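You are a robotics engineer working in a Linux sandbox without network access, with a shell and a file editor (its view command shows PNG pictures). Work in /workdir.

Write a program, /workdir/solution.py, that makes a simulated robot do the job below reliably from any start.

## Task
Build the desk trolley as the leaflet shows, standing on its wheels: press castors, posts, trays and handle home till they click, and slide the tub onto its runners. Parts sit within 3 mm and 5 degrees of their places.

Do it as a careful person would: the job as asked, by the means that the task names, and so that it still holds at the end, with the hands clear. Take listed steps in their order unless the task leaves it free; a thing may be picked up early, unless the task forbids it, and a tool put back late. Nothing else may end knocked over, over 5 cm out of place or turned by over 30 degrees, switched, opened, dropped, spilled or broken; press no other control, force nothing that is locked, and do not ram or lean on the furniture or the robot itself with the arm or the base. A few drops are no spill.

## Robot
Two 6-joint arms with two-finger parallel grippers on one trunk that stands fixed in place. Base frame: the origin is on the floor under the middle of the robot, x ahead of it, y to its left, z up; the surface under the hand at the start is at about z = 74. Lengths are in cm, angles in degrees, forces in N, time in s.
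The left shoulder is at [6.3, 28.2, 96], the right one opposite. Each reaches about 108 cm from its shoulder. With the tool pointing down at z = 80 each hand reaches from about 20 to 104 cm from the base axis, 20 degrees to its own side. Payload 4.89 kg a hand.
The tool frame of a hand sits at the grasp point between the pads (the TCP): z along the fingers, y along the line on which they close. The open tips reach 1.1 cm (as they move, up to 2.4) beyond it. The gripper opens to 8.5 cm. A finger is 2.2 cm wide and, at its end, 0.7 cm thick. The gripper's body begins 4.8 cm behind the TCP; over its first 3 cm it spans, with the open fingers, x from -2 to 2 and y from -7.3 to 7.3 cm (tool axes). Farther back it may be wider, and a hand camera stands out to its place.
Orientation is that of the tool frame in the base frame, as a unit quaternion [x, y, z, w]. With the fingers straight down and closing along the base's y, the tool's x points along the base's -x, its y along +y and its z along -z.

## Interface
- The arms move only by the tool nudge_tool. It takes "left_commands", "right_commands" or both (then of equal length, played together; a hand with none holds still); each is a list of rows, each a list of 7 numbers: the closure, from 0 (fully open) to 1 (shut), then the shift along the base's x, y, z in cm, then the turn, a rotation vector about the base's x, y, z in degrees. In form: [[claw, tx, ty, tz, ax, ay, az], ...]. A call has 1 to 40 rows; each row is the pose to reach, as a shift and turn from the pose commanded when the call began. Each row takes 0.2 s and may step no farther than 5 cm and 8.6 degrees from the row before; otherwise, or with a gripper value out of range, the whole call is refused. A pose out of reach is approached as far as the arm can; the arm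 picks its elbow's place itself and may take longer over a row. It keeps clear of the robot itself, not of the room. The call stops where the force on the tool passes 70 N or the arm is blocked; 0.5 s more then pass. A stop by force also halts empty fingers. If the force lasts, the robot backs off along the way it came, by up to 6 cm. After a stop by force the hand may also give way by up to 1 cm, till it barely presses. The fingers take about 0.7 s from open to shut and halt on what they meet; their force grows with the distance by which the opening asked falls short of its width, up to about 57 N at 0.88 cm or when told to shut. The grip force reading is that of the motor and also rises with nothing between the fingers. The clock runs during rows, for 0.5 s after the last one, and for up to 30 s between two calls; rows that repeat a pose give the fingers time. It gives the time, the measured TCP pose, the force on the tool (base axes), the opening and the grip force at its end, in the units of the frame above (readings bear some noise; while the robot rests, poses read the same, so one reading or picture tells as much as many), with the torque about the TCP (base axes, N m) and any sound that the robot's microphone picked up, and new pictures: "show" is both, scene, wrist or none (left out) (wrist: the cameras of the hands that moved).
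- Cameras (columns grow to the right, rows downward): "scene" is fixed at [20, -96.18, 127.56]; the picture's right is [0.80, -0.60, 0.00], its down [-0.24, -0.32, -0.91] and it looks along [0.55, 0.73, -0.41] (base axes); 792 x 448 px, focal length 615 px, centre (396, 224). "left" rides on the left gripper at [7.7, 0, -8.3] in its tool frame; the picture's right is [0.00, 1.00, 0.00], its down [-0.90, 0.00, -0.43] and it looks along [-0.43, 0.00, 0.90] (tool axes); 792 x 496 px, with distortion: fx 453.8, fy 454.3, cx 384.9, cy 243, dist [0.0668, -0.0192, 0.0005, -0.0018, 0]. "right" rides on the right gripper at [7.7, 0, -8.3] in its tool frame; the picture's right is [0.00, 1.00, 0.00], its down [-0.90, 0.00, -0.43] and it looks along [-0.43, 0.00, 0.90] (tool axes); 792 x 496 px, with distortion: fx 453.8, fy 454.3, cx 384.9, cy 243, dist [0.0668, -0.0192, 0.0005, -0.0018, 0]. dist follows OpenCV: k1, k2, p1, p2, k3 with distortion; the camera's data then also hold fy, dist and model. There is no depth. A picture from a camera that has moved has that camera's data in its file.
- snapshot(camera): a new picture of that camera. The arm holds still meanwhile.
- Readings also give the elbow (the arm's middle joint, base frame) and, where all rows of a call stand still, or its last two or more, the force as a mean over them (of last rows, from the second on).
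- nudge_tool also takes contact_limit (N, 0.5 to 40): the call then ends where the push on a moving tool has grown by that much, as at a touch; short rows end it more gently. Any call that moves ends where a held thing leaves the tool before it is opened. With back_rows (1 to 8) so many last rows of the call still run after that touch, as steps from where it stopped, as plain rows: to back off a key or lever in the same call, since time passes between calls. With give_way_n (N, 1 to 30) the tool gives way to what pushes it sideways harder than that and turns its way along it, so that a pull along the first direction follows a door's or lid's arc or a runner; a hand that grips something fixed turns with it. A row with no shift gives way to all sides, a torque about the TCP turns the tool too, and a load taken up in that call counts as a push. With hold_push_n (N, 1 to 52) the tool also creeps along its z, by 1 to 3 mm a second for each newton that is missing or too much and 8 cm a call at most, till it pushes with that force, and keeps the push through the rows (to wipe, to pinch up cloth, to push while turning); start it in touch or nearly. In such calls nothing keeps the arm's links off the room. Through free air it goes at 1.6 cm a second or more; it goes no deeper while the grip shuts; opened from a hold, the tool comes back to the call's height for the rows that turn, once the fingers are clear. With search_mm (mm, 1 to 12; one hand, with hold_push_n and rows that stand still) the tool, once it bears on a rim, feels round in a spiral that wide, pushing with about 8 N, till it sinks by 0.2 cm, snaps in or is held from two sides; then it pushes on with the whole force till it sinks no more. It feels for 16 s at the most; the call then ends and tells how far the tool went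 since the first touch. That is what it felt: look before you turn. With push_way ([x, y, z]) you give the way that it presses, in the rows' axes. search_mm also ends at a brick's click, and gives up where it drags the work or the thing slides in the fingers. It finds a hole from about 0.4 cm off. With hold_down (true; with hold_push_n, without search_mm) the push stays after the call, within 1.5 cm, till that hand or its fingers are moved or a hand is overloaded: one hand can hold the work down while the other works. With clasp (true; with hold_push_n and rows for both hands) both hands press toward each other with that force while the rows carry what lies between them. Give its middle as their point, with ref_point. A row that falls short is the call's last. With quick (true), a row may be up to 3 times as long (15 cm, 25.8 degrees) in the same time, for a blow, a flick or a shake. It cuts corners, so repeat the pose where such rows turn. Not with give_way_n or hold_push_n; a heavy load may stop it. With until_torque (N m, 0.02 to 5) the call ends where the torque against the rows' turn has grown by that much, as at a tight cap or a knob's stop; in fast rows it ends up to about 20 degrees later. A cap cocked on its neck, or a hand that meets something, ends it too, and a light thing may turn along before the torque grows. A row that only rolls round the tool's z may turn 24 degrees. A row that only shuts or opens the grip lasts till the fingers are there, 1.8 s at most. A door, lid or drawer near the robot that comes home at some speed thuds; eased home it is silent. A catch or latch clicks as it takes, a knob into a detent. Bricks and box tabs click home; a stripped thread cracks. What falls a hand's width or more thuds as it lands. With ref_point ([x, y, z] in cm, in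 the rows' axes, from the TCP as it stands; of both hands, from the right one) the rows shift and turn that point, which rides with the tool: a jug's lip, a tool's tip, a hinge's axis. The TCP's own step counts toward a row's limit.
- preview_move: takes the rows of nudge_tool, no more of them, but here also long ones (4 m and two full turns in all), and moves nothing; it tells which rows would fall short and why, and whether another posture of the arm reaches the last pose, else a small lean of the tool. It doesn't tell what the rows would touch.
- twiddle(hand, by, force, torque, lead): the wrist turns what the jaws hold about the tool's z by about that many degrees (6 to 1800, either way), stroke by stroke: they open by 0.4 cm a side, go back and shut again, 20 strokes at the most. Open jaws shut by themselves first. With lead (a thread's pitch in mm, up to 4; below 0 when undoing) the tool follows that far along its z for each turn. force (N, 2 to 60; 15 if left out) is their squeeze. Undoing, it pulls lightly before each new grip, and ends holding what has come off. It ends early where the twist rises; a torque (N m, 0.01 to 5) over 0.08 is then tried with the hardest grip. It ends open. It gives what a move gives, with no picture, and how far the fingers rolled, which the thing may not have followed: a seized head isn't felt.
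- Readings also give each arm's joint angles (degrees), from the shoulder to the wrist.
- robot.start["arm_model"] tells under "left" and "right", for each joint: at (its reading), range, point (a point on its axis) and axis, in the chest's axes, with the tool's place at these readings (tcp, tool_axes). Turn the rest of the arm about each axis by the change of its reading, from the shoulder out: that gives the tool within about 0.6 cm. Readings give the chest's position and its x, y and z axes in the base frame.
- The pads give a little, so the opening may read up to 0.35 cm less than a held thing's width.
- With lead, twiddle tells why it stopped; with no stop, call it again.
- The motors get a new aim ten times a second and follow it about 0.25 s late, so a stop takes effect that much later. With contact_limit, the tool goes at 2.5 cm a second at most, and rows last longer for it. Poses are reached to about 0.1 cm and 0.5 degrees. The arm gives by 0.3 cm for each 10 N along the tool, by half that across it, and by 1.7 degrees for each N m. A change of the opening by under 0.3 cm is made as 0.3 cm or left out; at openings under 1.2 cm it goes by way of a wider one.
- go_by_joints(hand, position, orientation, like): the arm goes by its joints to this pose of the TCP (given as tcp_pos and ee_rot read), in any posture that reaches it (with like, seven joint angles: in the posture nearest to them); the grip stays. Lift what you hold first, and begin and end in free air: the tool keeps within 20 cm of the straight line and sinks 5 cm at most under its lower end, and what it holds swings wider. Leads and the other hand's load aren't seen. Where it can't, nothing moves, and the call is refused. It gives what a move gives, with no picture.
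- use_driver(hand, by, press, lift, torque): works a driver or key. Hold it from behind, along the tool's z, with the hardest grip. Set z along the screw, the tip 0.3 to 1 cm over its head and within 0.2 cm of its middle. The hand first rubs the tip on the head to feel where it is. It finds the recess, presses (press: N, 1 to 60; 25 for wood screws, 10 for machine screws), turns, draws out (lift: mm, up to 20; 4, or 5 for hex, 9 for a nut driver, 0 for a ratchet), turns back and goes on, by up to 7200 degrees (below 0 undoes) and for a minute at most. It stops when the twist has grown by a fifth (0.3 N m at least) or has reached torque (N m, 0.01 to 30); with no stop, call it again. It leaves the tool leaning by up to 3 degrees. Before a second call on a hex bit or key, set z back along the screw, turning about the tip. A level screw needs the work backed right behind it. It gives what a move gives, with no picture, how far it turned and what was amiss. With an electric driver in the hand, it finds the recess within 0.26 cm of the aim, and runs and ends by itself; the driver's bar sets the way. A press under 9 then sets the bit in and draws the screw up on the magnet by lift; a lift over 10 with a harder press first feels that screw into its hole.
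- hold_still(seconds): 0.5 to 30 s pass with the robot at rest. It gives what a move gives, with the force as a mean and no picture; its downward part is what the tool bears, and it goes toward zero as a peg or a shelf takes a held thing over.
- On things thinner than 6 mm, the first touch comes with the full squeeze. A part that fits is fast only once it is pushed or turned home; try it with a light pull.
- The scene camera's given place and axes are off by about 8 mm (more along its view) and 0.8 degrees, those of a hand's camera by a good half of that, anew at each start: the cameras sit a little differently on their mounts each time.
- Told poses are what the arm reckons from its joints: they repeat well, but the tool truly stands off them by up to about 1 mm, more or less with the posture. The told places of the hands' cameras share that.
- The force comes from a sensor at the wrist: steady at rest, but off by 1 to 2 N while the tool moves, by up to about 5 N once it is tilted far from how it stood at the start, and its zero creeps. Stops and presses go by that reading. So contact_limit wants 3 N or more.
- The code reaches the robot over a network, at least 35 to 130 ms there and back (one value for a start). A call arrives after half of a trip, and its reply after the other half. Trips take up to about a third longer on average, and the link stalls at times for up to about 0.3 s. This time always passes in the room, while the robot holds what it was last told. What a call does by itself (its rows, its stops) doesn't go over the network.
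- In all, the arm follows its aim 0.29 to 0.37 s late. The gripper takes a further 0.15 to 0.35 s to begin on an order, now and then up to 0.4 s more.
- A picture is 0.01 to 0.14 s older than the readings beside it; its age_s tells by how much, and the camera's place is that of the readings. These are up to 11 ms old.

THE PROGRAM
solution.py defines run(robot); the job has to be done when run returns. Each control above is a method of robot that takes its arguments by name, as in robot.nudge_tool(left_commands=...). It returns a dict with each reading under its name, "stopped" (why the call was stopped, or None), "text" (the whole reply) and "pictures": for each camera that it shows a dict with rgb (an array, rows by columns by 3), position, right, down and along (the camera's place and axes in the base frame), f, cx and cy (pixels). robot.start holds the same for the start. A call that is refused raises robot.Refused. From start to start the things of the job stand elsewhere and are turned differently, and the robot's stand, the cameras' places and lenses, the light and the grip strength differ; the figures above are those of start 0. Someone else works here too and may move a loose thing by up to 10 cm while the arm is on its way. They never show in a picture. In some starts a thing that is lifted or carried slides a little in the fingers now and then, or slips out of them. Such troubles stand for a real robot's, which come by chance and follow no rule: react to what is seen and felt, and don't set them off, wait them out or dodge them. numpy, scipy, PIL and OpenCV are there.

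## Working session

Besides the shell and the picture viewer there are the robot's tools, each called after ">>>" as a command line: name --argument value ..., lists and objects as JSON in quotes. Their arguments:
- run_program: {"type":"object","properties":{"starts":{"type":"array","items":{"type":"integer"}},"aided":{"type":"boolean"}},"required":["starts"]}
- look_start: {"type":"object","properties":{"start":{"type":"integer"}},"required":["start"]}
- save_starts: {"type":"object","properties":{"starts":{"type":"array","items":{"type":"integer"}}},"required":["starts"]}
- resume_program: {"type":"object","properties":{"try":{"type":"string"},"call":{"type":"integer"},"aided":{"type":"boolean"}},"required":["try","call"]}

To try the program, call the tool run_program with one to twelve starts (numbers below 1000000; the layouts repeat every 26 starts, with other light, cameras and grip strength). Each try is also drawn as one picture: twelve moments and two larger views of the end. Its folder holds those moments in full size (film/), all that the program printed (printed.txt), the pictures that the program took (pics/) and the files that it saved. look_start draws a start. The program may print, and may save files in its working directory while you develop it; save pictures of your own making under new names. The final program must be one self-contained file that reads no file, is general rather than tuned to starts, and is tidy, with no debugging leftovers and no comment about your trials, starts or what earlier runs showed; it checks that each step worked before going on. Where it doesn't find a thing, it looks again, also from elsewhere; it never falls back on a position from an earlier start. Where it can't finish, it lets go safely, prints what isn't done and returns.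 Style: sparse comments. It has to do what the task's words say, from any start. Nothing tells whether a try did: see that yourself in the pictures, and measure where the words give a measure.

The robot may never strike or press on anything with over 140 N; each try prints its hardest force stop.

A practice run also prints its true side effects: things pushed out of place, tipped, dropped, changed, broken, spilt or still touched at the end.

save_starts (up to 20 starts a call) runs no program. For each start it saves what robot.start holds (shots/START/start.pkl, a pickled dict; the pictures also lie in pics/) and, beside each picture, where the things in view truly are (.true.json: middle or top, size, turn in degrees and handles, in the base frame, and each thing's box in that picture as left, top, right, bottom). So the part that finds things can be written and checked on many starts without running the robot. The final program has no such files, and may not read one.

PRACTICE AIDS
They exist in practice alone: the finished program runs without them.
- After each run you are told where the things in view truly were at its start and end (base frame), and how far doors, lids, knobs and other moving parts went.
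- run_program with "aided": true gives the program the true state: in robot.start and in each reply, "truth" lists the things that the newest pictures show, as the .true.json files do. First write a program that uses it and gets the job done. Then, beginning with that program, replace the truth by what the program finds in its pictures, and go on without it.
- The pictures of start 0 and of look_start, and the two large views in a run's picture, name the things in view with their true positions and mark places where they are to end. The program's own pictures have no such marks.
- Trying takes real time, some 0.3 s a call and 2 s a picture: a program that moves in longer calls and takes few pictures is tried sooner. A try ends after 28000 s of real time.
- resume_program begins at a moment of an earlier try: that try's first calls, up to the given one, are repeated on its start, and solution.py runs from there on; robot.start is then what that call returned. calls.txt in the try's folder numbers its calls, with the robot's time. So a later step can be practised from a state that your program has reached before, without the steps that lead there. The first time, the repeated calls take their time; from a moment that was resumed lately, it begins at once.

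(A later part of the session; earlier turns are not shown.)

```bash
cd /workdir; cat src/i_grasp.py
```

```text
# ---------------------------------------------------------------- taking hold

class Grasp:
    """A tool pose in a part's axes. A castor held by its wheel swings, so it has other such poses later."""

    def __init__(self, T, width, opening, cost=0.0, later=None):
        self.T, self.width, self.opening, self.cost = T, width, opening, cost
        self.swings, self.later = bool(later), later or [(0.0, T)]
        self.back = 6.0

    def run_up(self, T):
        return [backed(T, share * self.back) for share in (0, 0.25, 0.5, 1)]


def grasp_of(arm):
    """The grasp in which the arm has its load now."""
    return Grasp(inv(arm.hold), arm.grasp.width, arm.grasp.opening)


def jaws(point, closing, lean, depth, way=-Z):
    """The tool pose that has the point between its pads, depth beyond the TCP."""
    R = frame(way, closing) @ turn(Y, -lean)
    return pose(R, point - depth * R[:, 2])


def fan(point, closing, leans, depths, width, opening, cost=0.0, way=-Z, fussy=1 / 60):
    """Grasps that share a closing line; the first lean and depth are the best."""
    return [Grasp(jaws(point, side * closing, lean, depth, way), width, opening,
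                  cost + fussy * abs(lean - leans[0]) + 0.4 * abs(depth - depths[0]))
            for side in (1, -1) for lean in leans for depth in depths]


def castor_grasps():
    grasps = []
    for side, depth, opening in itertools.product((Y, -Y), (1.3, 1.8, 2.3), (4.2, 3.4)):
        later = [(abs(lean - 25) / 80, jaws(AXLE, side, lean, depth)) for lean in (25, 10, 40, -10, -25)]
        grasps += [Grasp(jaws(AXLE, side, lean, depth), WHEEL_WIDTH, opening, 0.6 * depth - 0.4 * opening + 0.9, later)
                   for lean in range(0, 360, 12)]
    grasps += [Grasp(swung(grasp.T, turn(grasp.T[:3, 0], tilt), AXLE), WHEEL_WIDTH, 4.2, grasp.cost + 2, grasp.later)
               for grasp in grasps if grasp.opening > 4 for tilt in (-12, 12)]
    leans = [side * lean for lean in range(35, 126, 10) for side in (1, -1)]
    grasps += fan(AXLE + 0.05 * X, X, leans, (1.2, 1.7, 2.2), 3.1, 4.6, 1.0, fussy=0)
    for z, spin in itertools.product((0, -0.5), (0, 65, 90, 115)):
        grasps += fan(z * Z, turn(Z, spin) @ Y, leans, (1.6, 1.9), 1.45, 2.4, 1.5, fussy=0)
    return grasps


def post_grasps():
    """By the upper end, for pressing it in."""
    return [grasp for spin in range(0, 180, 15) for below, cost in ((1.2, 0), (2.6, 0.5))
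            for grasp in fan((POST - below) * Z, turn(Z, spin) @ Y, (30, 20, 40, 50, 58), (0, 0.8, 1.6, 2.3),
                             2.0, 3.6, cost)]


def cross_grasps():
    """Across a post that lies with its x axis down, for taking it out of a tight spot."""
    return [Grasp(jaws(z * Z, k * turn(Z, spin) @ Y, k * (90 + lean), 1.6 + abs(lean) / 62), 2.0, opening,
                  2.4 - opening / 2 + abs(z - 4) / 8)
            for k, spin, opening in itertools.product((1, -1), (0, 10, -10, 22, -22), (3.4, 2.7))
            for z in (4, 2.3, 5.8, 0.9, 7.4, -0.2, 8.6) for lean in (0, 20, -20, 40, -40, 55)
            if -0.3 < z - lean / 50 < 8.7]


def wall_grasps(point, closing, cost=0.0):
    return fan(np.array(point), closing, (10, -5, 25, -20, 35, -35, 45), (1.7, 2.1, 2.5), WALL, 3.0, cost,
               fussy=1 / 120)


def tray_grasps():
    long = [((x, k * (WALL_Y - WALL / 2), 1.4), Y, abs(x) / 15) for k in (1, -1) for x in (-5, -2.5, 0, 2.5, 5)]
    short = [((k * (WALL_X - WALL / 2), y, 1.4), X, 1.0) for k in (1, -1) for y in (-1.5, 0, 1.5)]
    return [grasp for spot in long + short for grasp in wall_grasps(*spot)]


def bar_grasps(rolls, leans, places, depths):
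    return [grasp for roll in rolls for y in places
            for grasp in fan(BAR + y * Y, turn(Y, roll) @ X, leans, depths, 1.58, 3.4, abs(y) / 8,
                             turn(Y, roll) @ -Z, 1 / 120)]


def leg_grasps():
    """By one leg of the handle, which leaves its bar to the other hand."""
    collar, bend = LEG[0] - 0.6 * Z, (LEG[1] + LEG[2]) / 2
    spots = [(bend, 1.6, 0)] + [(collar, 2.02, spin) for spin in (0, 30, -30, 60, -60)]
    return [grasp for side in (np.eye(3), MIRROR) for spot, width, spin in spots
            for grasp in fan(spot @ side, turn(Z, spin) @ Y, range(0, 360, 15), (1.0, 1.4, 1.7, 2.1), width, 3.4,
                             2 - width + abs(spin) / 30, fussy=0)]


def base_grasps(places=(0, 2, -2), leans=(0, 6, -6, 12, -12, 24, -24), ends=()):
    """Over the floor and the rim of a long side or of an end, from beside it."""
    spots = [((x, k * (WALL_Y - 1.5), RIM / 2), -k * Y, abs(x) / 5) for k in (1, -1) for x in places]
    spots += [((k * (WALL_X - 1.5), y, RIM / 2), -k * X, 1.0) for k in (1, -1) for y in ends]
    grasps = [grasp for point, way, cost in spots
              for grasp in fan(np.array(point), Z, leans, (1.2, 1.7), 2.55, 4.6, cost, way)]
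    for grasp in grasps:
        grasp.back = 3.6
    return grasps


def stand_off(lean):
    """How far from a surface the middle of the leaning fingertips keeps, so that their corner is clear of it."""
    return 0.7 + 1.1 * abs(np.sin(np.radians(lean)))


def touches(point, width, way=-Z):
    """The fingertips a little above a point, ready to press it."""
    return [Grasp(jaws(point - stand_off(lean) * way, turn(Z, spin) @ Y, lean, fingertip(width), way),
                  width, width, abs(lean) / 25) for spin in range(0, 360, 15) for lean in (0, 8, 16, 25)]


def rubs(post, way):
    """The fingertips a little above a lying post, ready to slide or roll it that way."""
    along, side = post.T[:3, 2], np.cross(Z, way)
    leans = (0, 15, -15, 30, -30, 45, -45) if abs(way @ along) > 0.5 else (0,)
    return [Grasp(inv(post.T) @ jaws(post.middle + by * along + 0.2 * way + (1 + stand_off(lean)) * Z,
                                     k * side, lean, fingertip(0.6)), 0.6, 0.6, abs(lean) / 30 + abs(by) / 4)
            for k in (1, -1) for lean in leans for by in (0, 1.5, -1.5, 3, -2.5)]


def nudges(way):
    """Tool poses with the open fingertips at the tub's wall, to push it that way."""
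    for lean, side in itertools.product(np.radians((40, 50, 30)), (-X, X)):
        cos, sin = np.cos(lean), np.sin(lean)
        yield jaws(1.4 * Z - TUB_WALL * way - 1.1 * (cos * way + sin * Z), side * way[1], 0, fingertip(4.5),
                   sin * way - cos * Z)


POST_GRASPS = post_grasps()
GRASPS = {"castor": castor_grasps(), "post": POST_GRASPS + cross_grasps(), "shelf": tray_grasps(), "top": tray_grasps(),
          "handle": leg_grasps(),
          "base": base_grasps((0, 2, -2, 4, -4), (0, 12, -12, 24, -24, 36, -36, 48, -48), (0, 1.5, -1.5)),
          "tub": [grasp for k in (1, -1) for x in (0, 2, -2)
                  for grasp in wall_grasps((x, k * 5.9, 2.4), Y, abs(x) / 6)]}


def slant(poses):
    """A cost for tools that don't point down."""
    return (np.degrees(np.arccos(np.clip(-poses[:, 2, 2], -1, 1))) / 60) ** 2


Plan = collections.namedtuple("Plan", "cost arm grasp hold goal", defaults=[None] * 4)


class Handler(Looker):
    """Takes things up and puts them down. With whim, it doesn't stick to the easiest grasp."""

    whim = 0.0

    def choose(self, thing, grasps, goals=None, arms=None, extra=(), skip=(), held=False, suits=None):
        """The easiest free grasp with which the thing can be set into one of the goals, given as (cost, pose)."""
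        known = {}

        def tightness(arm, grasp, T, placing):
            key = arm, grasp.opening, placing, (T.round(3) + 0.0).tobytes()
            if key not in known:
                things = self.around(arm, [self.other(arm), thing, *skip]) + list(extra)
                poses = grasp.run_up(T)
                room = self.clearance(arm, poses[:1], things, grasp.opening, 1.0)[0]
                if room > 0:
                    lifts = [shifted(T, up * Z) for up in (1.5, 4)]
                    room = self.clearance(arm, poses + lifts, things, grasp.opening, 1.0).min()
                if room > 0 and not placing:
                    room = min(room, self.clearance(arm, poses, [thing], grasp.opening, 1.0).min())
                known[key] = np.inf if room < 0.17 else 2 * max(0.6 - room, 0)
            return known[key]

        picks = thing.T @ np.array([grasp.T for grasp in grasps])
        options = []
        for arm in arms or self.arms:
            first = np.array([grasp.cost for grasp in grasps]) + (0 if held else arm.strain(picks) + slant(picks))
            whim = self.whim * self.random.random(len(grasps))
            options += [(cost + whim[k], arm, k) for k, cost in enumerate(first) if cost < 5]
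        best = Plan(np.inf)
        for cost, arm, k in sorted(options, key=lambda option: option[0]):
            if cost >= best.cost:
                break
            grasp, ends = grasps[k], [(0.0, grasps[k].T, None)]
            if goals:
                ends = [(a + b, hold, j) for a, hold in grasp.later for j, (b, _) in enumerate(goals)]
                tools = np.array([goals[j][1] @ hold for _, hold, j in ends])
                more = np.array([end[0] for end in ends]) + arm.strain(tools) + slant(tools)
                ends = [(more[n], *ends[n][1:]) for n in np.argsort(more) if cost + more[n] < best.cost]
            if ends and not held:
                cost += tightness(arm, grasp, picks[k], False)
            if suits and cost < best.cost and not suits(arm, picks[k]):
                continue
            for more, hold, j in ends:
                if cost + more >= best.cost:
                    break
                total = cost + more + (tightness(arm, grasp, goals[j][1] @ hold, True) if goals else 0)
                if total < best.cost:
                    best = Plan(total, arm, grasp, hold, j)
        return best if best.arm else None

    def approach(self, arm, thing, grasp, spread):
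        """Brings the open fingers round the thing, after a last look at it."""
        self.spread(arm, grasp.opening)
        self.make_way(arm, [backed(thing.T @ grasp.T, by) for by in (-3, 0, 3)])
        self.travel(arm, backed(thing.T @ grasp.T, grasp.back))
        if not confirm([self.look(arm)], thing, spread, bodies(self.things, thing)):
            raise Trouble(f"the {thing.name} is not where it was")
        other = self.other(arm)
        if other.load is thing:
            other.hold = inv(other.T) @ thing.T
        T = thing.T @ grasp.T
        if self.clearance(arm, grasp.run_up(T), width=grasp.opening, care=1).min() < 0:
            raise Trouble(f"there is no room for the fingers at the {thing.name}")
        if self.settle(arm, backed(T, min(4, grasp.back))):
            self.slide(arm, T, 0.8, 6)
        if apart(arm.T, T)[0] > 0.3:
            self.slide(arm, backed(T, grasp.back))
            raise Trouble(f"the fingers didn't get to the {thing.name}")

    def seize(self, arm, thing, grasp, spread):
        self.approach(arm, thing, grasp, spread)
        self.close(arm, thing, grasp)

    def close(self, arm, thing, grasp):
        arm.grasp = grasp
        self.spread(arm, 0)
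        if abs(arm.width - grasp.width) > 0.2 + 0.06 * grasp.width:
            self.let_go(arm)
            raise Trouble(f"the fingers missed the {thing.name}")

    def take(self, arm, thing, grasp):
        may_tilt = thing.name == "castor" or self.other(arm).load
        self.seize(arm, thing, grasp, [0.3, 0.3, 0.1, 1, 1, 3] if may_tilt else [0.4, 0.4, 0.08, 0.3, 0.3, 2])
        arm.load, arm.hold, arm.held_width = thing, inv(arm.T) @ thing.T, arm.width
        arm.lay = np.eye(3) if thing.name in LARGE else thing.T[:3, :3]

    def pick(self, arm, thing, grasp):
        self.take(arm, thing, grasp)
        self.shift(arm, 4 * Z, 1.5)

    def let_go(self, arm):
        grasp, arm.grasp, arm.load = arm.grasp, None, None
        self.spread(arm, grasp.opening)
        ways = [backed(arm.aim, 6), shifted(arm.aim, 6 * Z), shifted(backed(arm.aim, 4), 4 * Z)]
        rooms = [self.clearance(arm, course(arm.side, arm.aim, T, 1.0), width=arm.gap).min() for T in ways]
        self.slide(arm, ways[int(np.argmax(np.array(rooms) + (0.2, 0, 0)))], 2.0)

    def set_down(self, arm, T):
        """Lowers the load to that pose, or till it touches, and lets go."""
        goal = T @ inv(arm.hold)
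        self.travel(arm, shifted(goal, 3.5 * Z))
        self.slide(arm, shifted(goal, -0.3 * Z), 0.35, 5)
        self.relax(arm)
        arm.load.T, arm.load = T, None
        self.spread(arm, arm.width + 0.4)
        self.let_go(arm)

    def elbow_room(self, things):
        """For each cell of the plan: how far it is from the things and from the table's edges."""
        free = (open_table(self.table, self.leaflet) & (PLAN[..., 0] > self.table.edge + 2)).astype(np.uint8)
        free = cv2.dilate(free, np.ones((1, 11), np.uint8))
        for thing in things:
            cv2.fillConvexPoly(free, cv2.convexHull(cells(thing.corners())[:, ::-1].copy()), 0)
        return CELL * cv2.distanceTransform(free, cv2.DIST_L2, 5)

    def spots_for(self, arm, avoid):
        """Free places for the load on the table, the easiest first. A post lies or stands, the rest lies as before."""
        thing, lays = arm.load, [(0.0, arm.lay)]
        if thing.name == "post":
            lays = [(0.0, frame(X, Y) @ frame(Z, np.cross(Z, arm.hold[2, :3])).T), (1.5, np.eye(3))]
        if thing.name == "handle":
            lays.append((1.5, thing.T[:3, :3]))
        room = self.elbow_room([other for other in self.things[2:] if other is not thing] + list(avoid))
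        spots, balls = PLAN[::4, ::4][room[::4, ::4] > 2], filling(thing.shape, 0.8)
        poses, costs = [], []
        for (first, lay), yaw in itertools.product(lays, range(-165, 181, 15)):
            R = turn(Z, yaw) @ lay
            T = np.tile(resting(thing.shape, pose(R, -R @ np.mean(thing.bounds, 0))), (len(spots), 1, 1))
            under = apply(T[0], balls[:, :3])[:, :2] + spots[:, None]
            gap = (room[tuple(np.moveaxis(cells(under), 2, 0))] - balls[:, 3]).min(1)
            T[:, :2, 3] += spots
            tools = T @ inv(arm.hold)
            cost = first + arm.strain(tools) + slant(tools) + np.linalg.norm(spots - thing.middle[:2], axis=1) / 40
            cost += apart(tools[0], arm.T)[1] / 300 + np.maximum(4.5 - gap, 0) ** 2 / 5
            cost += self.whim * self.random.random()
            poses += list(T[gap > 0.8])
            costs += list(cost[gap > 0.8])
        return distinct((poses[k] for k in np.argsort(costs)[:np.isfinite(costs).sum()]), 60, 6, 20)

    def put_aside(self, arm, avoid=(), serves=None):
        """Lays the load on a free spot of the table; if it can, on one that serves."""
        thing, spots = arm.load, self.spots_for(arm, avoid)
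        grasp = grasp_of(arm)
        for rise in (0.4, 1.6):
            free = [T for T in spots if self.choose(thing, [grasp], [(0.0, shifted(T, rise * Z))], [arm], held=True)]
            if free:
                return self.set_down(arm, next(filter(serves or np.any, free), free[0]))
        raise Trouble(f"there is no free spot for the {thing.name}")

    def hand_over(self, giver, grasps, goals=None):
        """Passes the load to the other hand, in a grasp that serves one of the goals."""
        taker, thing = self.other(giver), giver.load
        giving, balls = Thing("hand", hand_shape(3.4), inv(giver.hold)), filling(hand_shape(3.4), 0.3)
        fits = lambda grasp: min((giving.distance(apply(T, balls[:, :3]), 3) - balls[:, 3]).min()
                                 for T in grasp.run_up(grasp.T))
        plans = [self.choose(thing, [grasp], goals, [taker], held=True)
                 for grasp in grasps if grasp.cost < 0.4 and fits(grasp) > 1]
        places = np.tile(np.eye(4), (20000, 1, 1))
        places[:, :3, :3] = Rotation.random(len(places), self.random).as_matrix()
        places[:, :3, 3] = self.random.uniform((self.table.edge + 10, -45, 84), (self.table.edge + 22, 30, 112),
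                                               (len(places), 3))
        gives = places @ inv(giver.hold)
        first = giver.strain(gives) + slant(gives) + (places[:, 2, 3] - TABLE) / 20
        rest, free = self.around(giver, [taker, thing]), first < 4
        for by in (0, 6):
            free[free] = self.clearance(giver, gives[free] @ pose(None, -by * Z), rest) > 2.5
        places, gives, first = places[free], gives[free], first[free]
        options = []
        for plan in filter(None, plans):
            takes = places @ plan.grasp.T
            cost = first + plan.cost + taker.strain(takes) + slant(takes)
            options += [(cost[k], k, plan) for k in np.argsort(cost)[:150] if np.isfinite(cost[k])]
        for _, k, plan in sorted(options, key=lambda option: option[0])[:1500]:
            give, take = giver.grasp.run_up(gives[k]), plan.grasp.run_up(places[k] @ plan.grasp.T)
            if (self.clearance(taker, take, rest, 3.4).min() > 2.5
                    and self.clearance(taker, take, giver.things(give[0], 3.4), 3.4).min() > 0.8
                    and self.clearance(giver, give, taker.things(take[0], 3.4), 3.4).min() > 0.8
                    and self.route(giver, gives[k], rest)[0]):
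                break
        else:
            raise Trouble(f"there is no room to pass the {thing.name} on")
        self.travel(giver, gives[k])
        self.measure(giver)
        self.take(taker, thing, plan.grasp)
        taker.lay = giver.lay
        self.let_go(giver)
        return plan

    def seen_hold(self, arm):
        """How the load sits in the hand, by that hand's camera alone: enough to follow a change."""
        thing = arm.load
        fit = thing.fit([0.15, 0.03, 0.15, 1.5, 1.5, 0.3], axes=arm.T[:3, :3], pivot=apply(inv(arm.hold), 1.2 * Z))
        return inv(arm.T) @ adjust([self.look(arm)], [fit], CLOSE, others=bodies(self.things, thing)).T

    def measure(self, arm, spots=(), helps=1):
        """Finds afresh how the load sits in the hand and, with spots on it to watch, where the trolley stands."""
        helper, thing = self.other(arm), arm.load
        P = apply(thing.T, thing.core[::1 + len(thing.core) // 12])
        P = np.vstack([P, *itertools.islice(itertools.cycle(spots), len(P) // 2)])
        self.pause()
        views = [self.look(arm)]
        if helps == 1:
            views.append(self.watch(helper, P, thing, [views[0].eye]))
        for _ in range(helps if helps > 1 else 0):
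            views.append(self.watch(helper, P, thing, [view.eye for view in views[1:]], (64, 75, 84)))
        swings = arm.grasp.swings
        if swings:
            thing.T = thing.T @ about_axle(arm.swing)
        pivot = AXLE if swings else apply(inv(arm.hold), 1.2 * Z)
        fit = thing.fit([0.3, 0.06, 0.3, 2.5, 8 if swings else 4, 1.5], axes=arm.T[:3, :3], pivot=pivot)
        found = lambda by: refit(views, fit.at(swung(thing.T, turn(arm.T[:3, 1], by), apply(thing.T, pivot))),
                                 bodies(self.things, thing))
        fits = [found(0)]
        if fits[0].score < 0.55 and thing.name != "castor":  # it may have swung far between the pads
            best = max((found(by) for by in (-60, -40, -20, 20, 40, 60)), key=SCORE)
            if best.score > fits[0].score + 0.1:
                fits, fit = [best], fit.at(best.T)
        if len(spots):
            self.trolley.T = self.levelled(self.trolley.T)
            others = bodies([other for other in self.things if other is not thing], self.trolley)
            fits = register(views, [fit, self.trolley.fit(STANDING)], others)
        if min(fit.score for fit in fits) < TRUSTED:
            raise Trouble(f"the {thing.name} or the trolley is not where it was")
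        for body, fit in zip((thing, self.trolley), fits):
            body.T = fit.T
        if swings:
            arm.swing = np.degrees(np.arctan2(-thing.T[2, 0], thing.T[2, 2]))
            thing.T = thing.T @ about_axle(-arm.swing)
        arm.hold = inv(arm.T) @ thing.T
```

```bash
cd /workdir; sed -n 294,418p src/j_job.py
```

```text
        """Unless it is held, the trolley tips under a hard push, or under any if a wheel has turned inward."""
        seats = [(0.0, flat(*corner[:2], tier * TIER + RIM, spin)) for spin in range(0, 360, 15)]
        post, seat = self.seated("post", seats) or (None, None)
        arm, seat = (self.whim and self.draw_out(post, seat), seat) if post else self.fetch("post", seats, POST_GRASPS)
        done = False
        if arm:
            post, goal = arm.load, self.insert(arm, seat)
            done = self.press(arm, np.inf if self.rolled else goal[2, 3] - 0.5, most=UNHELD)
            self.let_go(arm)
            post.T = self.trolley.T @ seat
        if not done:
            self.poke(post, POST * Z, grasps_away_from(seat))
        self.attach(post, seat)

    def leaning_posts(self):
        """The seats of the open posts whose tops stand off their places, each with how far."""
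        seats = [self.deck @ pose(None, corner + RIM * Z) for corner in CORNERS]
        P = np.vstack([apply(self.trolley.T @ seat, [0 * Z, POST * Z]) for seat in seats])
        arm, views = self.nearer(self.trolley), []
        for _ in range(3):
            views.append(self.watch(arm, P, self.trolley, [view.eye for view in views], (52, 64, 75), (29, 34)))
        self.find_trolley(views)
        below = Fit(self.without_posts, self.trolley.T, STANDING)
        posts = [Fit(SHAPES["post"], self.trolley.T @ seat, [0.03, 0.03, 0.05, 2, 2, 0.01]) for seat in seats]
        adjust(views, [below, *posts], ((8, False),) + CLOSE + FINE, loosened(views[1:]))
        leans = [apply(inv(below.T @ seat) @ post.T, POST * Z) * (1, 1, 0) for seat, post in zip(seats, posts)]
        return [(seat, lean) for seat, lean, post in zip(seats, leans, posts)
                if post.score > TRUSTED and np.linalg.norm(lean) > 0.14]

    def right_posts(self):
        """Posts have play in their sockets: draws the leaning ones upright, so that a tray fits over all four."""
        for _ in range(3):
            askew = self.leaning_posts()
            if not askew:
                break
            for seat, lean in askew:
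                arm = self.point_at(self.trolley, apply(seat, POST * Z + lean), grasps_away_from(seat))
                self.bear_on(arm, 5)
                self.shift(arm, -self.trolley.T[:3, :3] @ lean)
                self.bear_on(arm, 20)
                self.relax(arm)
                self.hands_off(arm)

    def mount_tray(self, name, tier):
        seats = both_ways(pose(None, tier * TIER * Z))
        if name == "top":
            seats = [(2.0 * ((self.trolley.T @ seat)[1, 0] > 0), seat) for _, seat in seats]
        if not self.seated(name, seats):
            for tray in self.parts(name):
                if room_for(tray, [tray.T], [self.trolley])[0] < 0 and self.any_grasp(tray):
                    self.clear_away(tray, self.trolley)
            self.right_posts()
        tray, seat = self.seated(name, seats) or self.lay_in(name, seats)
        self.poke(tray, FLOOR * Z)
        self.attach(tray, seat)

    def hold_for(self, arm, grasps, work, width):
        """A grasp on the trolley that keeps clear of the poses in which the other hand is going to work."""
        worker = self.other(arm)
        avoid = [thing for T in work for thing in worker.things(T, width)]
        clear = lambda arm, T: self.clearance(worker, work, arm.things(T, 0.7), width, anyway=True).min() > 0.5
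        return self.choose(self.trolley, grasps, arms=[arm], extra=avoid, suits=clear)

    def steady(self, arm, grasps, work, width):
        """Takes hold of the trolley for the other hand's work, and follows how that shifts it."""
        plan = self.hold_for(arm, grasps, work, width)
        if not plan:
            raise Trouble("the trolley can't be held")
        seen = lambda: adjust([self.look(arm)], [self.trolley.fit(LYING)], FINE,
                              others=bodies(self.things, self.trolley)).T
        measured = self.trolley.T
        self.approach(arm, self.trolley, plan.grasp, STANDING)
        self.trolley.T = before = seen()
        self.close(arm, self.trolley, plan.grasp)
        self.trolley.T = seen() @ inv(before) @ (measured if apart(measured, before)[0] < 0.6 else before)

    def mount_handle(self):
        seats = [(0.0, HANDLE_SEAT)]
        handle, seat = self.seated("handle", seats) or self.lay_in("handle", seats, BAR_GRASPS)
        outward = self.trolley.T[:3, 0]
        arm = self.left if outward[1] > 0 else self.right
        for inward in (0.4, 0.25, 0.55):
            plan = self.choose(handle, bar_grasps((0, 15), (10, 0, -10, 25), (0,), (1.0,)), arms=[arm])
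            if not plan:
                break
            if not self.other(arm).grasp:
                self.steady(self.other(arm), END_GRASPS, [handle.T @ plan.grasp.T], 3.4)
            self.seize(arm, handle, plan.grasp, [0.3, 0.3, 0.1, 2, 2, 1])
            self.unloaded, self.snapped = arm.force, False
            start = arm.aim
            done = self.press(arm, arm.T[2, 3] - 1.0, -Z - inward * outward)
            self.slide(arm, start)
            self.let_go(arm)
            if done:
                self.let_go(self.other(arm))
                return self.attach(handle, seat)
        raise Trouble("the handle didn't click home")

    def enter(self, arm, seat, out):
        """Slides the tub's flange into the runners, one corner ahead for more play; tells whether they bear it."""
        goal, axes = self.tool_for(arm, seat), self.trolley.T[:3, :3]
        square = shifted(goal, 7.2 * axes @ out)
        skew = swung(square, turn(Z, -5 * out[1]), apply(self.trolley.T, 6.6 * X + 6.2 * out))
        stops = [shifted(T, axes @ (x * X - depth * out)) for T, x, depth in
                 ((skew, -0.25, -1.1), (skew, -0.25, 0.55), (skew, 0.2, 0.55), (square, 0.2, 0.6), (square, 0, 1.2))]
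        self.settle(arm, stops[0], 5)
        if not (all(self.slide(arm, T, 0.25, 4) for T in stops[1:]) and self.slide(arm, goal, 0.8, 8)):
            return False
        self.pause()
        self.unloaded = arm.force
        for _ in range(5):
            self.shift(arm, -0.2 * Z)
            self.pause()
            if (arm.force - self.unloaded)[2] > 1.2:
                return self.slide(arm, shifted(goal, -0.3 * Z))
        self.slide(arm, goal)
        return False

    def hang_tub(self):
        """Slides the tub onto its runners as far as the fingers can hold it."""
        out = Y * -np.sign(self.trolley.T[0, 1])
        away = lambda by: by * self.trolley.T[:3, :3] @ out
        plan = self.choose(self.trolley, holding_grasps(-out), arms=[self.left])
        avoid = [Thing(thing.name, thing.shape, shifted(thing.T, away(by) - 3 * Y)) for by in (0, -10)
                 for thing in (self.left.things(self.trolley.T @ plan.grasp.T, 3.0) if plan else ())]
```

```bash
cd /workdir; cat src/h_look.py; cat dev/twist.py dev/r.sh
```

```text
# ---------------------------------------------------------------- taking stock

KIT = {"castor": 4, "post": 8, "shelf": 1, "top": 1, "handle": 1, "tub": 1}
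SHAPES = {"castor": castor_shape(), "post": post_shape(), "shelf": tray_shape("shelf"), "top": tray_shape("top"),
          "handle": handle_shape(), "tub": tub_shape()}
SWIVEL = Shape().rod(0 * Z, (WHEELS_HIGH - STUB - 0.1) * Z, 2.4, 0, (0, 0))
STANDING = [0.5, 0.5, 0.08, 0.1, 0.1, 2]


def new_part(name, T=None):
    return Thing(name, SHAPES[name], T, (BLACK, GREY) if name == "castor" else (CREAM,))


def racked(thing):
    return thing.name == "post" and thing.T[2, 2] > 0.99 and abs(thing.T[2, 3] - TABLE - BLOCKS[0][2]) < 0.3


class Looker(Mover):
    """Keeps track of the loose parts, and of the trolley, whose axes are those of its base."""

    def __init__(self, robot):
        super().__init__(robot)
        self.trolley = Thing("base", tray_shape("base"))
        self.wanted = dict(KIT)
        self.table = self.leaflet = None
        self.holders, self.wheel_seats = [], []
        self.scatter = 0.0
        self.calibrated = self.rolled = self.upset = False

    def parts(self, *names):
        return [thing for thing in self.things if thing.name in (names or KIT)]

    @property
    def upright(self):
        return self.trolley.T[2, 2] > 0

    @property
    def propped(self):
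        return abs(self.trolley.T[2, 2]) < 0.997

    @property
    def deck(self):
        """The pose of the trolley's highest tray, in its axes."""
        return pose(None, TIER * (2 - self.wanted["shelf"] - self.wanted["top"]) * Z)

    def levelled(self, T):
        """The trolley's pose as it must be on the table: on its wheels, or on its rim."""
        level = flat(*T[:2, 3], TABLE + WHEELS_HIGH, heading(T[:3, 0]))
        return level if T[2, 2] > 0 else shifted(level, (RIM - WHEELS_HIGH) * Z) @ UPSIDE_DOWN

    def sweep(self):
        """Pictures of the whole table from above; from a little elsewhere each further time."""
        views, scatter, self.scatter = [], self.scatter, 3.0
        for arm, ys in ((self.right, (-8, -32, -56)), (self.left, (-6, 14, 34))):
            self.park(self.other(arm))
            self.spread(arm, OPEN)
            for x, y, pitch in [(70, y, 4) for y in ys] + [(97, y, 24) for y in ys[::-1]]:
                point = (x, y, TABLE) + scatter * self.random.uniform(-1, 1, 3)
                poses = [self.drawn_in(arm, sighting(point, distance, 0.5 * arm.bearing(point), pitch))
                         for distance in (44, 49, 54)]
                free = self.clearance(arm, poses) > 1.5
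                if free.any():
                    self.travel(arm, poses[int(free.argmax())])
                    views.append(self.look(arm))
        return views

    def circle(self, arm, point):
        """Pictures of one spot from many sides, with the hand rolled both ways."""
        views = []
        for distance, yaw, pitch, roll in ((30, 0, 15, 0), (29, 0, 20, 85), (27, 40, 42, 0), (23, 0, 40, 0),
                                           (27, -40, 42, 0), (29, 0, 20, -85), (25, 0, 0, 0)):
            poses = [sighting(point, distance + back, arm.bearing(point) + yaw, pitch + more, roll)
                     for back in (0, 4, 8) for more in (0, 8, 16, 24)]
            free = self.clearance(arm, poses) > 1.5
            if free.any():
                self.travel(arm, poses[int(free.argmax())])
                views.append(self.look(arm))
        return views

    def calibrate(self):
        """Finds how the hand cameras sit on their mounts, from pictures of the trays."""
        room = Thing("room", Shape().box((45, -95, 60), (130, 70, 86), 0).box((90, -50, 60), (130, 35, 90), 0)
                     .box((96, -50, 60), (130, 35, 102), 0), np.eye(4))
        self.things, self.holders = [room], []
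        for arm in self.arms:
            arm.camera = Camera()
        trays = [self.trolley, new_part("shelf"), new_part("top")]
        wide = self.sweep()
        found = find_trays(wide, trays, (), [0.6, 0.6, 0.8, 0.05, 0.05, 4], 1)
        if not found:
            raise Trouble("the three trays are not in view")
        for tray, fit in zip(trays, found):
            tray.T = resting(tray.shape, fit.T)
        room.reshape(Shape().box((45, -95, 60), (130, 70, 85), 0))
        self.things = [room, find_table(wide)[1]]
        close = []
        for arm in (self.left, self.right):
            self.park(self.other(arm))
            close += self.circle(arm, self.trolley.middle)
        self.align_cameras(trays, wide, close)
        self.table, self.leaflet = find_table(wide)
        self.things = [self.table, self.leaflet, self.trolley]
        self.take_stock(wide + close)
        self.calibrated = True

    def align_cameras(self, trays, wide, close):
        mounts = [kind(arm.camera) for arm in self.arms for kind in (Mount, Offset)]
        fits = [tray.fit([1, 1, 0.02, 0.05, 0.05, 3]) for tray in trays]
        for fit, tray in zip(fits, trays):
            fit.views = wide + close if tray is self.trolley else best_views(wide, tray, 4)
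        adjust(wide + close, fits, ((30, True), (22, True)) + COARSE + FINE[2:], mounts)
        for fit, tray in zip(fits, trays):
            tray.T = fit.T
        if fits[0].score < TRUSTED:
            raise Trouble("the cameras don't agree on the base")

    def find_trolley(self, views):
        """It stands or lies level, unless the base has dropped on something while it was being turned over."""
        trolley, bare = self.trolley, self.wanted["post"] == KIT["post"]
        may_lean = self.upset and bare and not self.wanted["castor"]
        trolley.T = self.levelled(trolley.T)
        others = bodies(self.things, trolley)
        if confirm(views, trolley, STANDING, others, least=PLAIN if may_lean else TRUSTED):
            return
        sides = [np.eye(4)] * (not self.wanted["castor"]) + [UPSIDE_DOWN] * bare
        trays, body, fits = self.parts(*LARGE), trolley.core[trolley.core[:, 2] > 0][::2], []
        for side in sides:
            height = self.levelled(side)[2, 3] - TABLE + (2.2 + self.deck[2, 3]) * (side[2, 2] > 0)
            spots = [T @ side for T in find_rectangles(views, (20.9, 13.9), height, (CREAM,), 3, trays)]
            spots += search(views, trolley, body, trolley.middle[:2], 22, spun([side[:3, :3]], 5)[:36], (0,), 2,
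                            trays, 0.6)
            for T in spots:
                poses = [self.levelled(T @ flat(0, 0, 0, yaw)) for yaw in (0, 180)]
                poses.sort(key=lambda T: apart(T, trolley.T)[1])
                fits.append(best_fit(views, trolley, poses[:2 - self.wanted["top"]], LYING, others))
        lying = [thing for thing in trays if thing.middle[2] < TABLE + 4]
        fits = [fit for fit in fits if room_for(trolley, [fit.T], lying)[0] > -0.9]
        best = max(fits, key=lambda fit: fit.score - apart(fit.T, trolley.T)[0] / 100 + (fit.score > TRUSTED),
                   default=trolley.fit(LYING))
        if may_lean and best.score < PLAIN:
            tilted = fit_tumbled(views, trolley, best.T[:2, 3], self.holders + self.parts())
            if tilted.score > max(best.score, TRUSTED) + 0.1:
                best = tilted
        if best.score <= TRUSTED:
            raise Trouble("the trolley is not in view")
        trolley.T = best.T
        self.rolled |= self.upright

    def take_stock(self, views):
        """Checks the things that are known against the views, and seeks the parts that are missing."""
        there = lambda thing: thing.name != "castor" and confirm(views, thing, LYING, bodies(self.things, thing))
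        stood, riders = self.trolley.T, []
        for thing in self.holders + self.parts():
            if not there(thing):
                self.things.remove(thing)
                riders += [thing] * bool(room_for(thing, [thing.T], [self.trolley])[0] < 0)
        self.holders = [thing for thing in self.holders if thing in self.things]
        self.find_trolley(views)
        for thing in riders:
            thing.T = self.trolley.T @ inv(stood) @ thing.T
            if thing.name in KIT and there(thing):
                self.things.append(thing)
        missing = lambda name: self.wanted[name] - len(self.parts(name))
        known = lambda: self.things[1:]
        trays = [new_part(name) for name in ("shelf", "top") if missing(name)]
        for tray, fit in zip(trays, find_trays(views, trays, known()) if trays else ()):
            self.note(tray.name, fit)
        if missing("tub"):
            self.note("tub", find_tub(views, new_part("tub"), known()))
        for size in BLOCKS:
            if all(holder.size != size for holder in self.holders):
                found = find_block(views, size, known())
                self.holders += found
                self.things += found
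                if found and size == BLOCKS[0]:
                    self.things += find_racked_posts(views, found[0], known())[:max(missing("post"), 0)]
        for corner in CORNERS:
            if missing("post") > 0 and self.upright:
                seat = self.trolley.T @ self.deck @ pose(None, corner + (RIM + 0.4) * Z)
                self.note("post", find_in_socket(views, new_part("post"), seat, known()))
        free = open_table(self.table, self.leaflet)
        for name in ("handle", "post"):
            while missing(name) > 0 and self.note(name, find_slender(views, new_part(name), known(), free)):
                pass
        for tray in [new_part("shelf", self.trolley.T @ self.deck)] + self.parts(*LARGE):
            while missing("post") > 0 and self.note("post", find_inside(views, new_part("post"), tray, known())):
                pass
        for name in (*LARGE, "handle", "post"):
            if missing(name) > 0:
                self.seek(name, cream_spots(views, known(), free))
        if missing("castor") > 0:
            self.things += find_castors(views, known() + self.wheels(), free, missing("castor"))
        if missing("castor") > 0:
            self.seek("castor", dark_spots(views, known() + self.wheels(), free, 3))

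    def seek(self, name, spots):
        """Looks from close by at spots that have the colour of a missing part."""
        for xy in spots:
            if len(self.parts(name)) < self.wanted[name]:
                R, shape = turn(Y, 0 if name in LARGE else 90), SHAPES[name]
                self.things.append(new_part(name, resting(shape, pose(R, (*xy, 0) - R @ shape.middle))))
                try:
                    self.examine(self.things[-1])
                except Trouble:
                    self.things.pop()

    def wheels(self):
        return [Thing("wheel", SWIVEL, self.trolley.T @ seat, (BLACK, GREY)) for seat in self.wheel_seats]

    def note(self, name, fit):
        if fit and fit.score > TRUSTED:
            self.things.append(new_part(name, fit.T))
            return True

    def watch(self, arm, P, but=None, eyes=(), pitches=(38, 52, 64, 75), distances=(23, 29, 36)):
        """A picture with the points in sight, taken from another side than the eyes."""
        centre = P.mean(0)
        poses = np.array([sighting(centre, distance, arm.bearing(centre) + yaw, pitch)
                          for distance in distances for pitch in pitches for yaw in range(-105, 106, 15)])
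        lenses = (poses @ LENS)[:, :3, 3]
        cost = arm.strain(poses) + np.linalg.norm(lenses - centre, axis=1) / 20
        cost += np.linalg.norm(poses[:, :3, 3] - arm.T[:3, 3], axis=1) / 80
        for eye in eyes:
            cost += 1.5 * (unit(lenses - centre) @ unit(eye - centre)) ** 2
        other = self.other(arm)
        things = self.around(arm, [] if other.grasp else [other])
        screens = [(inv(thing.T), thing) for thing in things if thing is not but and thing is not self.table]
        queue = [(cost[k], False, k) for k in np.nonzero(np.isfinite(cost))[0]]
        heapq.heapify(queue)
        tries = 0
        while queue and tries < 6:
            value, judged, k = heapq.heappop(queue)
            if not judged:
                hidden = np.zeros(len(P), bool)
                for back, thing in screens:
                    eye, Q = apply(back, lenses[k]), apply(back, P)
                    if thing.crate.hides(eye, Q).any():
                        hidden |= thing.shape.hides(eye, Q)
                heapq.heappush(queue, (value + 3 * hidden.mean(), True, k))
            elif self.clearance(arm, poses[[k]], things, care=4)[0] > 3:
                tries += 1
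                if self.route(arm, poses[k], things)[0]:
                    self.travel(arm, poses[k])
                    return self.look(arm)
        raise Trouble("there is no free place to look from")

    def nearer(self, thing):
        return min(self.arms, key=lambda arm: math.dist(arm.shoulder, thing.middle))

    def inspect(self, thing):
        """A closer look before a part is taken; a large one needs it only once something has gone wrong."""
        if not racked(thing) and (thing.name not in LARGE or self.upset):
            self.examine(thing)

    def examine(self, thing):
        """Finds from close by how a part lies."""
        arm, views, P = self.nearer(thing), [], apply(thing.T, thing.core[::1 + len(thing.core) // 40])
        distances = (19, 24, 31) if thing.name == "castor" else (36, 42) if thing.name in LARGE else (23, 29, 36)
        for pitches in ((10, 25, 40), (45, 58), (45, 58)):
            views.append(self.watch(arm, P, thing, [view.eye for view in views], pitches, distances))
        rest = [other for other in self.things[1:] if other is not thing]
        if thing.name == "castor":
            return self.inspect_castors(views, thing)
        if thing.name in LARGE:
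            thing.T = fit_fallen(views, thing, rest).T
        if not confirm(views, thing, LOOSE, bodies(rest)):
            thing.T = fit_loose(views, thing, thing.middle[:2], rest).T
            if not confirm(views, thing, LOOSE, bodies(rest), FINE):
                raise Trouble(f"the {thing.name} is not where it was")
        if thing.name == "post" and thing.T[2, 2] < 0.99:
            thing.T = pose(frame(thing.T[:3, 2], np.cross(Z, thing.T[:3, 2])), thing.T[:3, 3])

    def inspect_castors(self, views, first):
        """Finds a castor afresh, and with it those that lie close by."""
        off = lambda castor, spot=first.middle: math.dist(castor.middle, spot)
        near = sorted((castor for castor in self.parts("castor") if off(castor) < 6), key=off)
        known = [thing for thing in self.things[1:] if thing not in near] + self.wheels()
        free = open_table(self.table, self.leaflet) & (np.linalg.norm(PLAN - first.middle[:2], axis=2) < 7)
        found = find_castors(views, known, free, len(near))
        if not found:
            raise Trouble("the castor is not where it was")
        unseen = sorted(near, key=lambda old: min(off(new, old.middle) for new in found))[len(found):]
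        for old, new in zip([castor for castor in near if castor not in unseen], sorted(found, key=off)):
            old.T = new.T
        if first in unseen:
            raise Trouble("the castor is not where it was")

    def locate_trolley(self, arm):
        corners = apply(self.levelled(self.trolley.T), CORNERS)
        self.find_trolley([self.watch(arm, corners, self.trolley, pitches=(15, 28, 40), distances=(29, 34, 40))])

# practice only: turns the base before the flip
MAXSTEP=5
_to=Builder.turn_over; N=[0]
def turn_over(self):
    N[0]+=1
    if N[0]>1: return _to(self)
    self.clear_way(); path=self.way_to_edge(self.things[1:])[1]; self.drag([T for T in path if T[0,3]>self.table.edge+9])
    c=self.trolley.middle; theta=[50,65,80,95,110][int(abs(self.parts('tub')[0].middle[1])*10)%5]; log('THETA',theta)
    arm=self.right; self.park(self.left); self.spread(arm,0.2)
    T=pose(frame(-Z,X),(c[0]-8.8,c[1]-5,TABLE+3.6)); pivot=c+(0,7,0)
    T=min((T,T@flat(0,0,0,180)),key=lambda T:apart(T,arm.rest)[1])
    self.travel(arm,shifted(T,9*Z)); self.slide(arm,T); T=shifted(T,1.0*X)
    self.follow(arm,[pose(turn(Z,a)@T[:3,:3],pivot+turn(Z,a)@(T[:3,3]-pivot)) for a in np.arange(0,theta+1,2.5)],contact_limit=25)
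    self.shift(arm,-1.5*(turn(Z,theta)@X)); self.shift(arm,14*Z)
    raise Trouble('go')
Builder.turn_over=turn_over
traced('carry_anyhow')
#!/bin/bash
# build for resume: r.sh RUN CALL ['python statements']
cd /workdir; echo "RESUME=('$(basename runs/$1*)',$2); $3" > /tmp/res.py; dev/b.sh dev/rec.py /tmp/res.py
```

```bash
cd /workdir; python3 tmp/pv.py 095_start11 91 92 93 -c 2 2>&1 | tail -3; ls runs/095_start11/film; cat dev/rec.py
```

```text
00_0s.png
01_36s.png
02_63s.png
03_131s.png
04_168s.png
05_244s.png
06_304s.png
07_423s.png
08_527s.png
09_727s.png
10_852s.png
11_993s.png
import pickle, time, traceback
MAXCALL=MAXSTEP=1e9; WATCH=(); VERBOSE=JOINTS=0; SEEN=set(); PICS=[]; LOG=open('log.txt','w'); CALLS=[0]; BIN=open('pics.bin','wb')
def P4(T): return '(%.2f %.2f %.2f y%.1f t%.1f)'%(*T[:3,3],heading(T[:3,0]),angle(T[:3,2],Z))
def log(*a): print(f'[{CALLS[0]} p{len(PICS)} {time.process_time():.0f}s]',*a,file=LOG,flush=True)
class Done(BaseException): pass
T0=time.time()
class Spy:
    def __init__(s,r): s.r=r; s.start=r.start; s.Refused=r.Refused
    def __getattr__(s,k):
        f=getattr(s.r,k)
        def g(**kw):
            if CALLS[0]>=MAXCALL: raise Done
            CALLS[0]+=1; r=f(**kw); s.last=r
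            if VERBOSE and k!='snapshot': log(k,{a:(len(v),np.round(v[-1],1).tolist()) if 'comm' in a else v for a,v in kw.items()},r['text'][:VERBOSE].replace('\n',' | '))
            for h,sd in (('left',1),('right',-1)):
                if h+'_commands' in kw:
                    qr=np.delete(np.array(r[h+'_joint angles']),2); qm=joints(sd,[pose(Rotation.from_quat(r[h+'_ee_rot']).as_matrix(),r[h+'_tcp_pos'])])[0]
                    if np.abs(qr-qm).max()>6 or JOINTS: log('   JOINTS',h,qr.round(0),'model',qm.round(0),np.round(r[h+'_tcp_pos'],1),len(kw[h+'_commands']),'t',r['t'],r['text'].split('\n')[0][:150]*(not r['text'].startswith('t:')))
            if r.get('stopped'): h='left' if 'left_commands' in kw else 'right'; log('   STOP',r['stopped'].replace('stopped in ','').replace('the force on the tool changed by as much as was asked','touch')[:31],r[h+'_tcp_pos'],r[h+'_ft_force'])
            for l in r['text'].split('\n'):
                if 'out of reach' in l: h='left' if 'left_commands' in kw else 'right'; log('   TEXT',l.replace('out of reach, approached as far as the arm can','')[:200],r[h+'_tcp_pos'],r[h+'_joint angles'])
            for l in r['text'].split('\n'):
                if l.startswith('heard'): log('  ',l)
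            return r
        return g
_look=Mover.look
def look(self,arm):
    v=_look(self,arm); p=dict(self.robot.last['pictures'][arm.name]); b=cv2.imencode('.png',p['rgb'],[cv2.IMWRITE_PNG_COMPRESSION,1])[1]; p['rgb']=(BIN.tell(),b.size); BIN.write(b.tobytes()); BIN.flush()
    v.n=len(PICS)
    if WATCH:
        tr=self.robot.last.get('truth') or []
        log('     truth',arm.name,[(t['name'][:12],t.get('centre'),t.get('yaw'),t.get('tilt')) for t in tr if any(w in t['name'] for w in WATCH)])
    PICS.append(dict(pic=p,cam=arm.name,T={a.name:a.T for a in self.arms},w={a.name:a.width for a in self.arms},err=arm.camera.error,off=arm.camera.offset,cast=arm.camera.cast,things=[(t.name,t.T) for t in self.things],wanted=dict(self.wanted),call=CALLS[0],fits=[])); return v
Mover.look=look
_adjust=adjust
def adjust(views,fits,*a,**k):
    r=_adjust(views,fits,*a,**k); LAST[:]=[views,fits]; return r
LAST=[[],[]]
_refit=refit; _register=register
def refit(views,*a,**k):
    r=_refit(views,*a,**k); LAST[:]=[views,[r]]; return r
def register(views,*a,**k):
    r=_register(views,*a,**k); LAST[:]=[views,r]; return r
def keep():
    for v in LAST[0]: PICS[v.n]['fits']+=[(f.shape.__dict__,f.T,f.score) for f in LAST[1]]
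    return 'pics',[v.n for v in LAST[0]],'scores',[round(float(f.score),2) for f in LAST[1]]
def show(x):
    if isinstance(x,Arm): return x.name
    if isinstance(x,Thing): return x.name+(P4(x.T) if x.T is not None else '')
    if isinstance(x,np.ndarray): return P4(x) if x.shape==(4,4) else str(x.round(2)) if x.size<5 else ''
    if isinstance(x,Grasp): return f'G(w{x.width:.1f} o{x.opening} c{x.cost:.2f})'
    if isinstance(x,Plan): return f'Plan({x.cost:.2f} {x.arm.name} {show(x.grasp)})'
    if isinstance(x,(str,int,bool,float,type(None),np.bool_)): return str(x)
    return ''
def traced(name,after=None,before=True):
    f=getattr(Builder,name)
    def g(self,*a,**k):
        if before: log(name,*map(show,a))
        try: r=f(self,*a,**k)
        except Trouble as t:
            if not getattr(t,'told',0): t.told=1; log('!!',name,t,*(keep() if LAST else ()))
            raise
        if after: log('  ',name,'->',*after(self,r,*a))
        return r
    setattr(Builder,name,g)
for n in 'mount_castor mount_post mount_tray mount_handle hang_tub push_tub turn_over carry_base move_trolley coax rub clear_way drag make_room clear_away recover put_aside hand_over free_base steady draw_out poke set_down fetch persist'.split(): traced(n,before=n not in('fetch','persist'))
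traced('take_stock',lambda s,r,*a:[show(t) for t in s.things[2:] if t.name!='holder' and not (t.name=='post' and t.T[2,2]>0.99)]+[len(s.holders),len(s.parts('post'))],False)
traced('steady',lambda s,r,*a:[show(s.trolley),*keep()],False)
traced('examine',lambda s,r,t:[show(t),*keep()],False)
traced('approach',lambda s,r,arm,t,g,sp:[arm.name,show(t),show(g),'tool',P4(arm.T),*keep()],False)
traced('close',lambda s,r,arm,*a:[arm.width],False)
traced('measure',lambda s,r,arm,*a:[show(arm.load),show(s.trolley),'hold',np.round(arm.hold[:3,3],2),'swing %.1f'%arm.swing if arm.grasp.swings else '',*keep()],False)
traced('seen_hold',lambda s,r,arm:[P4(arm.T@r),P4(inv(arm.hold)@r),np.round(turn_vector(r[:3,:3]@arm.hold[:3,:3].T),2),*keep()],False)
traced('enter',lambda s,r,*a:[r],False)
traced('leaning_posts',lambda s,r:[*[(apply(inv(LAST[1][0].T)@f.T,POST*Z)-c-(s.deck[2,3]+RIM+POST)*Z).round(2) for c,f in zip(CORNERS,LAST[1][1:])],len(r),show(s.trolley),*keep()],False)
traced('bear_on',lambda s,r,arm,f:[P4(arm.T),(arm.force-s.unloaded).round(1)],False)
traced('lay_in',lambda s,r,*a:[P4(inv(s.trolley.T@r[1])@r[0].T),*keep()],False)
traced('locate_tub',lambda s,r,*a:[P4(inv(s.trolley.T@TUB_HOME)@s.tub.T),show(s.trolley),*keep()],False)
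traced('locate_trolley',lambda s,r,*a:[show(s.trolley),*keep()],False)
traced('insert',lambda s,r,arm,*a:[(arm.T[:3,3]-r[:3,3]).round(2),(arm.force-s.unloaded).round(1),'tool',P4(arm.T)],False)
_follow=Builder.follow
def follow(self,arm,poses,**k):
    r=_follow(self,arm,poses,**k)
    if k.get('contact_limit')==20: log('   dip',(arm.T[:3,3]-poses[-1][:3,3]+(0,0,.3 if arm.load.name=='post' else .65)).round(2),(arm.force-self.unloaded).round(1))
    return r
Builder.follow=follow
_relax=Builder.relax
def relax(self,arm):
    log('   relax',P4(arm.T),(arm.force-getattr(self,'unloaded',0)).round(1),self.snapped); _relax(self,arm)
Builder.relax=relax
_travel=Builder.travel
def travel(self,arm,goal,*a):
    A=arm.aim
    try: _travel(self,arm,goal,*a)
    except Trouble: log('   travel',arm.name,P4(A),'->',P4(goal),self.clearance(arm,[A,goal]).round(2),'other',P4(self.other(arm).T)); STATES['t%d'%CALLS[0]]=dump(self),goal; raise
    if apart(arm.T,goal)[0]>0.3 or apart(arm.T,goal)[1]>1.5: log('   SHORT',arm.name,P4(A),'->',P4(goal),'at',P4(arm.T),'other',P4(self.other(arm).T))
Builder.travel=travel
STATES={}; STEP=[0]; RESUME=None
def dump(s):
    return dict(bare=dict(s.without_posts.__dict__),offs=[a.camera.offset for a in s.arms],more=dict(wheel_seats=list(s.wheel_seats),tub_off=s.tub_off,rolled=s.rolled),grasps=[a.grasp and a.grasp.__dict__.copy() for a in s.arms],step=STEP[0],wanted=dict(s.wanted),things=[{k:(dict(v.__dict__) if k=='shape' else v) for k,v in t.__dict__.items() if k!='crate'} for t in s.things],
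                arms=[(a.camera.error,a.camera.cast,a.claw,a.T,a.width) for a in s.arms])
def restore(s,d):
    s.wanted=dict(d['wanted']); s.things=[]
    for t in d['things']:
        sh=Shape(); sh.__dict__.update(t['shape']); sh.tubes=[k if len(k)==6 else (*k,np.zeros(3)) for k in sh.tubes]; th=Thing(t['name'],sh); th.__dict__.update({k:v for k,v in t.items() if k!='shape'}); s.things.append(th)
        if th.name in SHAPES: th.reshape(SHAPES[th.name])
    s.table,s.leaflet,s.trolley=s.things[:3]; s.holders=s.parts('holder'); s.__dict__.update(d.get('more',{})); s.tub=(s.parts('hanging tub') or [None])[0]
    if 'bare' in d: s.without_posts=Shape(); s.without_posts.__dict__.update(d['bare'])
    for a,o in zip(s.arms,d.get('offs',[])): a.camera.offset=o
    for a,g in zip(s.arms,d.get('grasps',[])): a.grasp=g and Grasp(g['T'],g['width'],g['opening'])
    for a,(e,c,claw,T,w) in zip(s.arms,d['arms']): a.camera.error,a.camera.cast,a.claw,a.T,a.aim,a.width=e,c,claw,T,T,w
_persist=Builder.persist; _calibrate=Builder.calibrate; SKIP=[0]
def persist(self,step,*a):
    if step==self.calibrate: return _persist(self,step)
    STEP[0]+=1
    if STEP[0]<SKIP[0]: return
    STATES[CALLS[0]]=dump(self); log('== step',STEP[0],'wall %.0f'%(time.time()-T0))
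    if STEP[0]>MAXSTEP: raise Done
    return _persist(self,step,*a)
def calibrate(self):
    if not RESUME: return _calibrate(self)
    d=pickle.load(open(f'/workdir/runs/{RESUME[0]}/states.pkl','rb'))[RESUME[1]]; restore(self,d); self.scatter=3.0; self.calibrated=True; SKIP[0]=d['step']; CALLS[0]=RESUME[1]
Builder.persist=persist; Builder.calibrate=calibrate
_run=run
def run(robot):
    if 'left_tcp_pos' not in robot.start: robot.start=robot.hold_still(seconds=0.5)
    try: _run(Spy(robot))
    except Done: pass
    except Exception: log(traceback.format_exc()); print(traceback.format_exc()[-600:])
    finally: log('end'); pickle.dump(PICS,open('pics.pkl','wb')); pickle.dump(STATES,open('states.pkl','wb'))
traced('find_in_hand',lambda s,r,arm:[P4(r),'was',show(s.trolley),*keep()],False)
```

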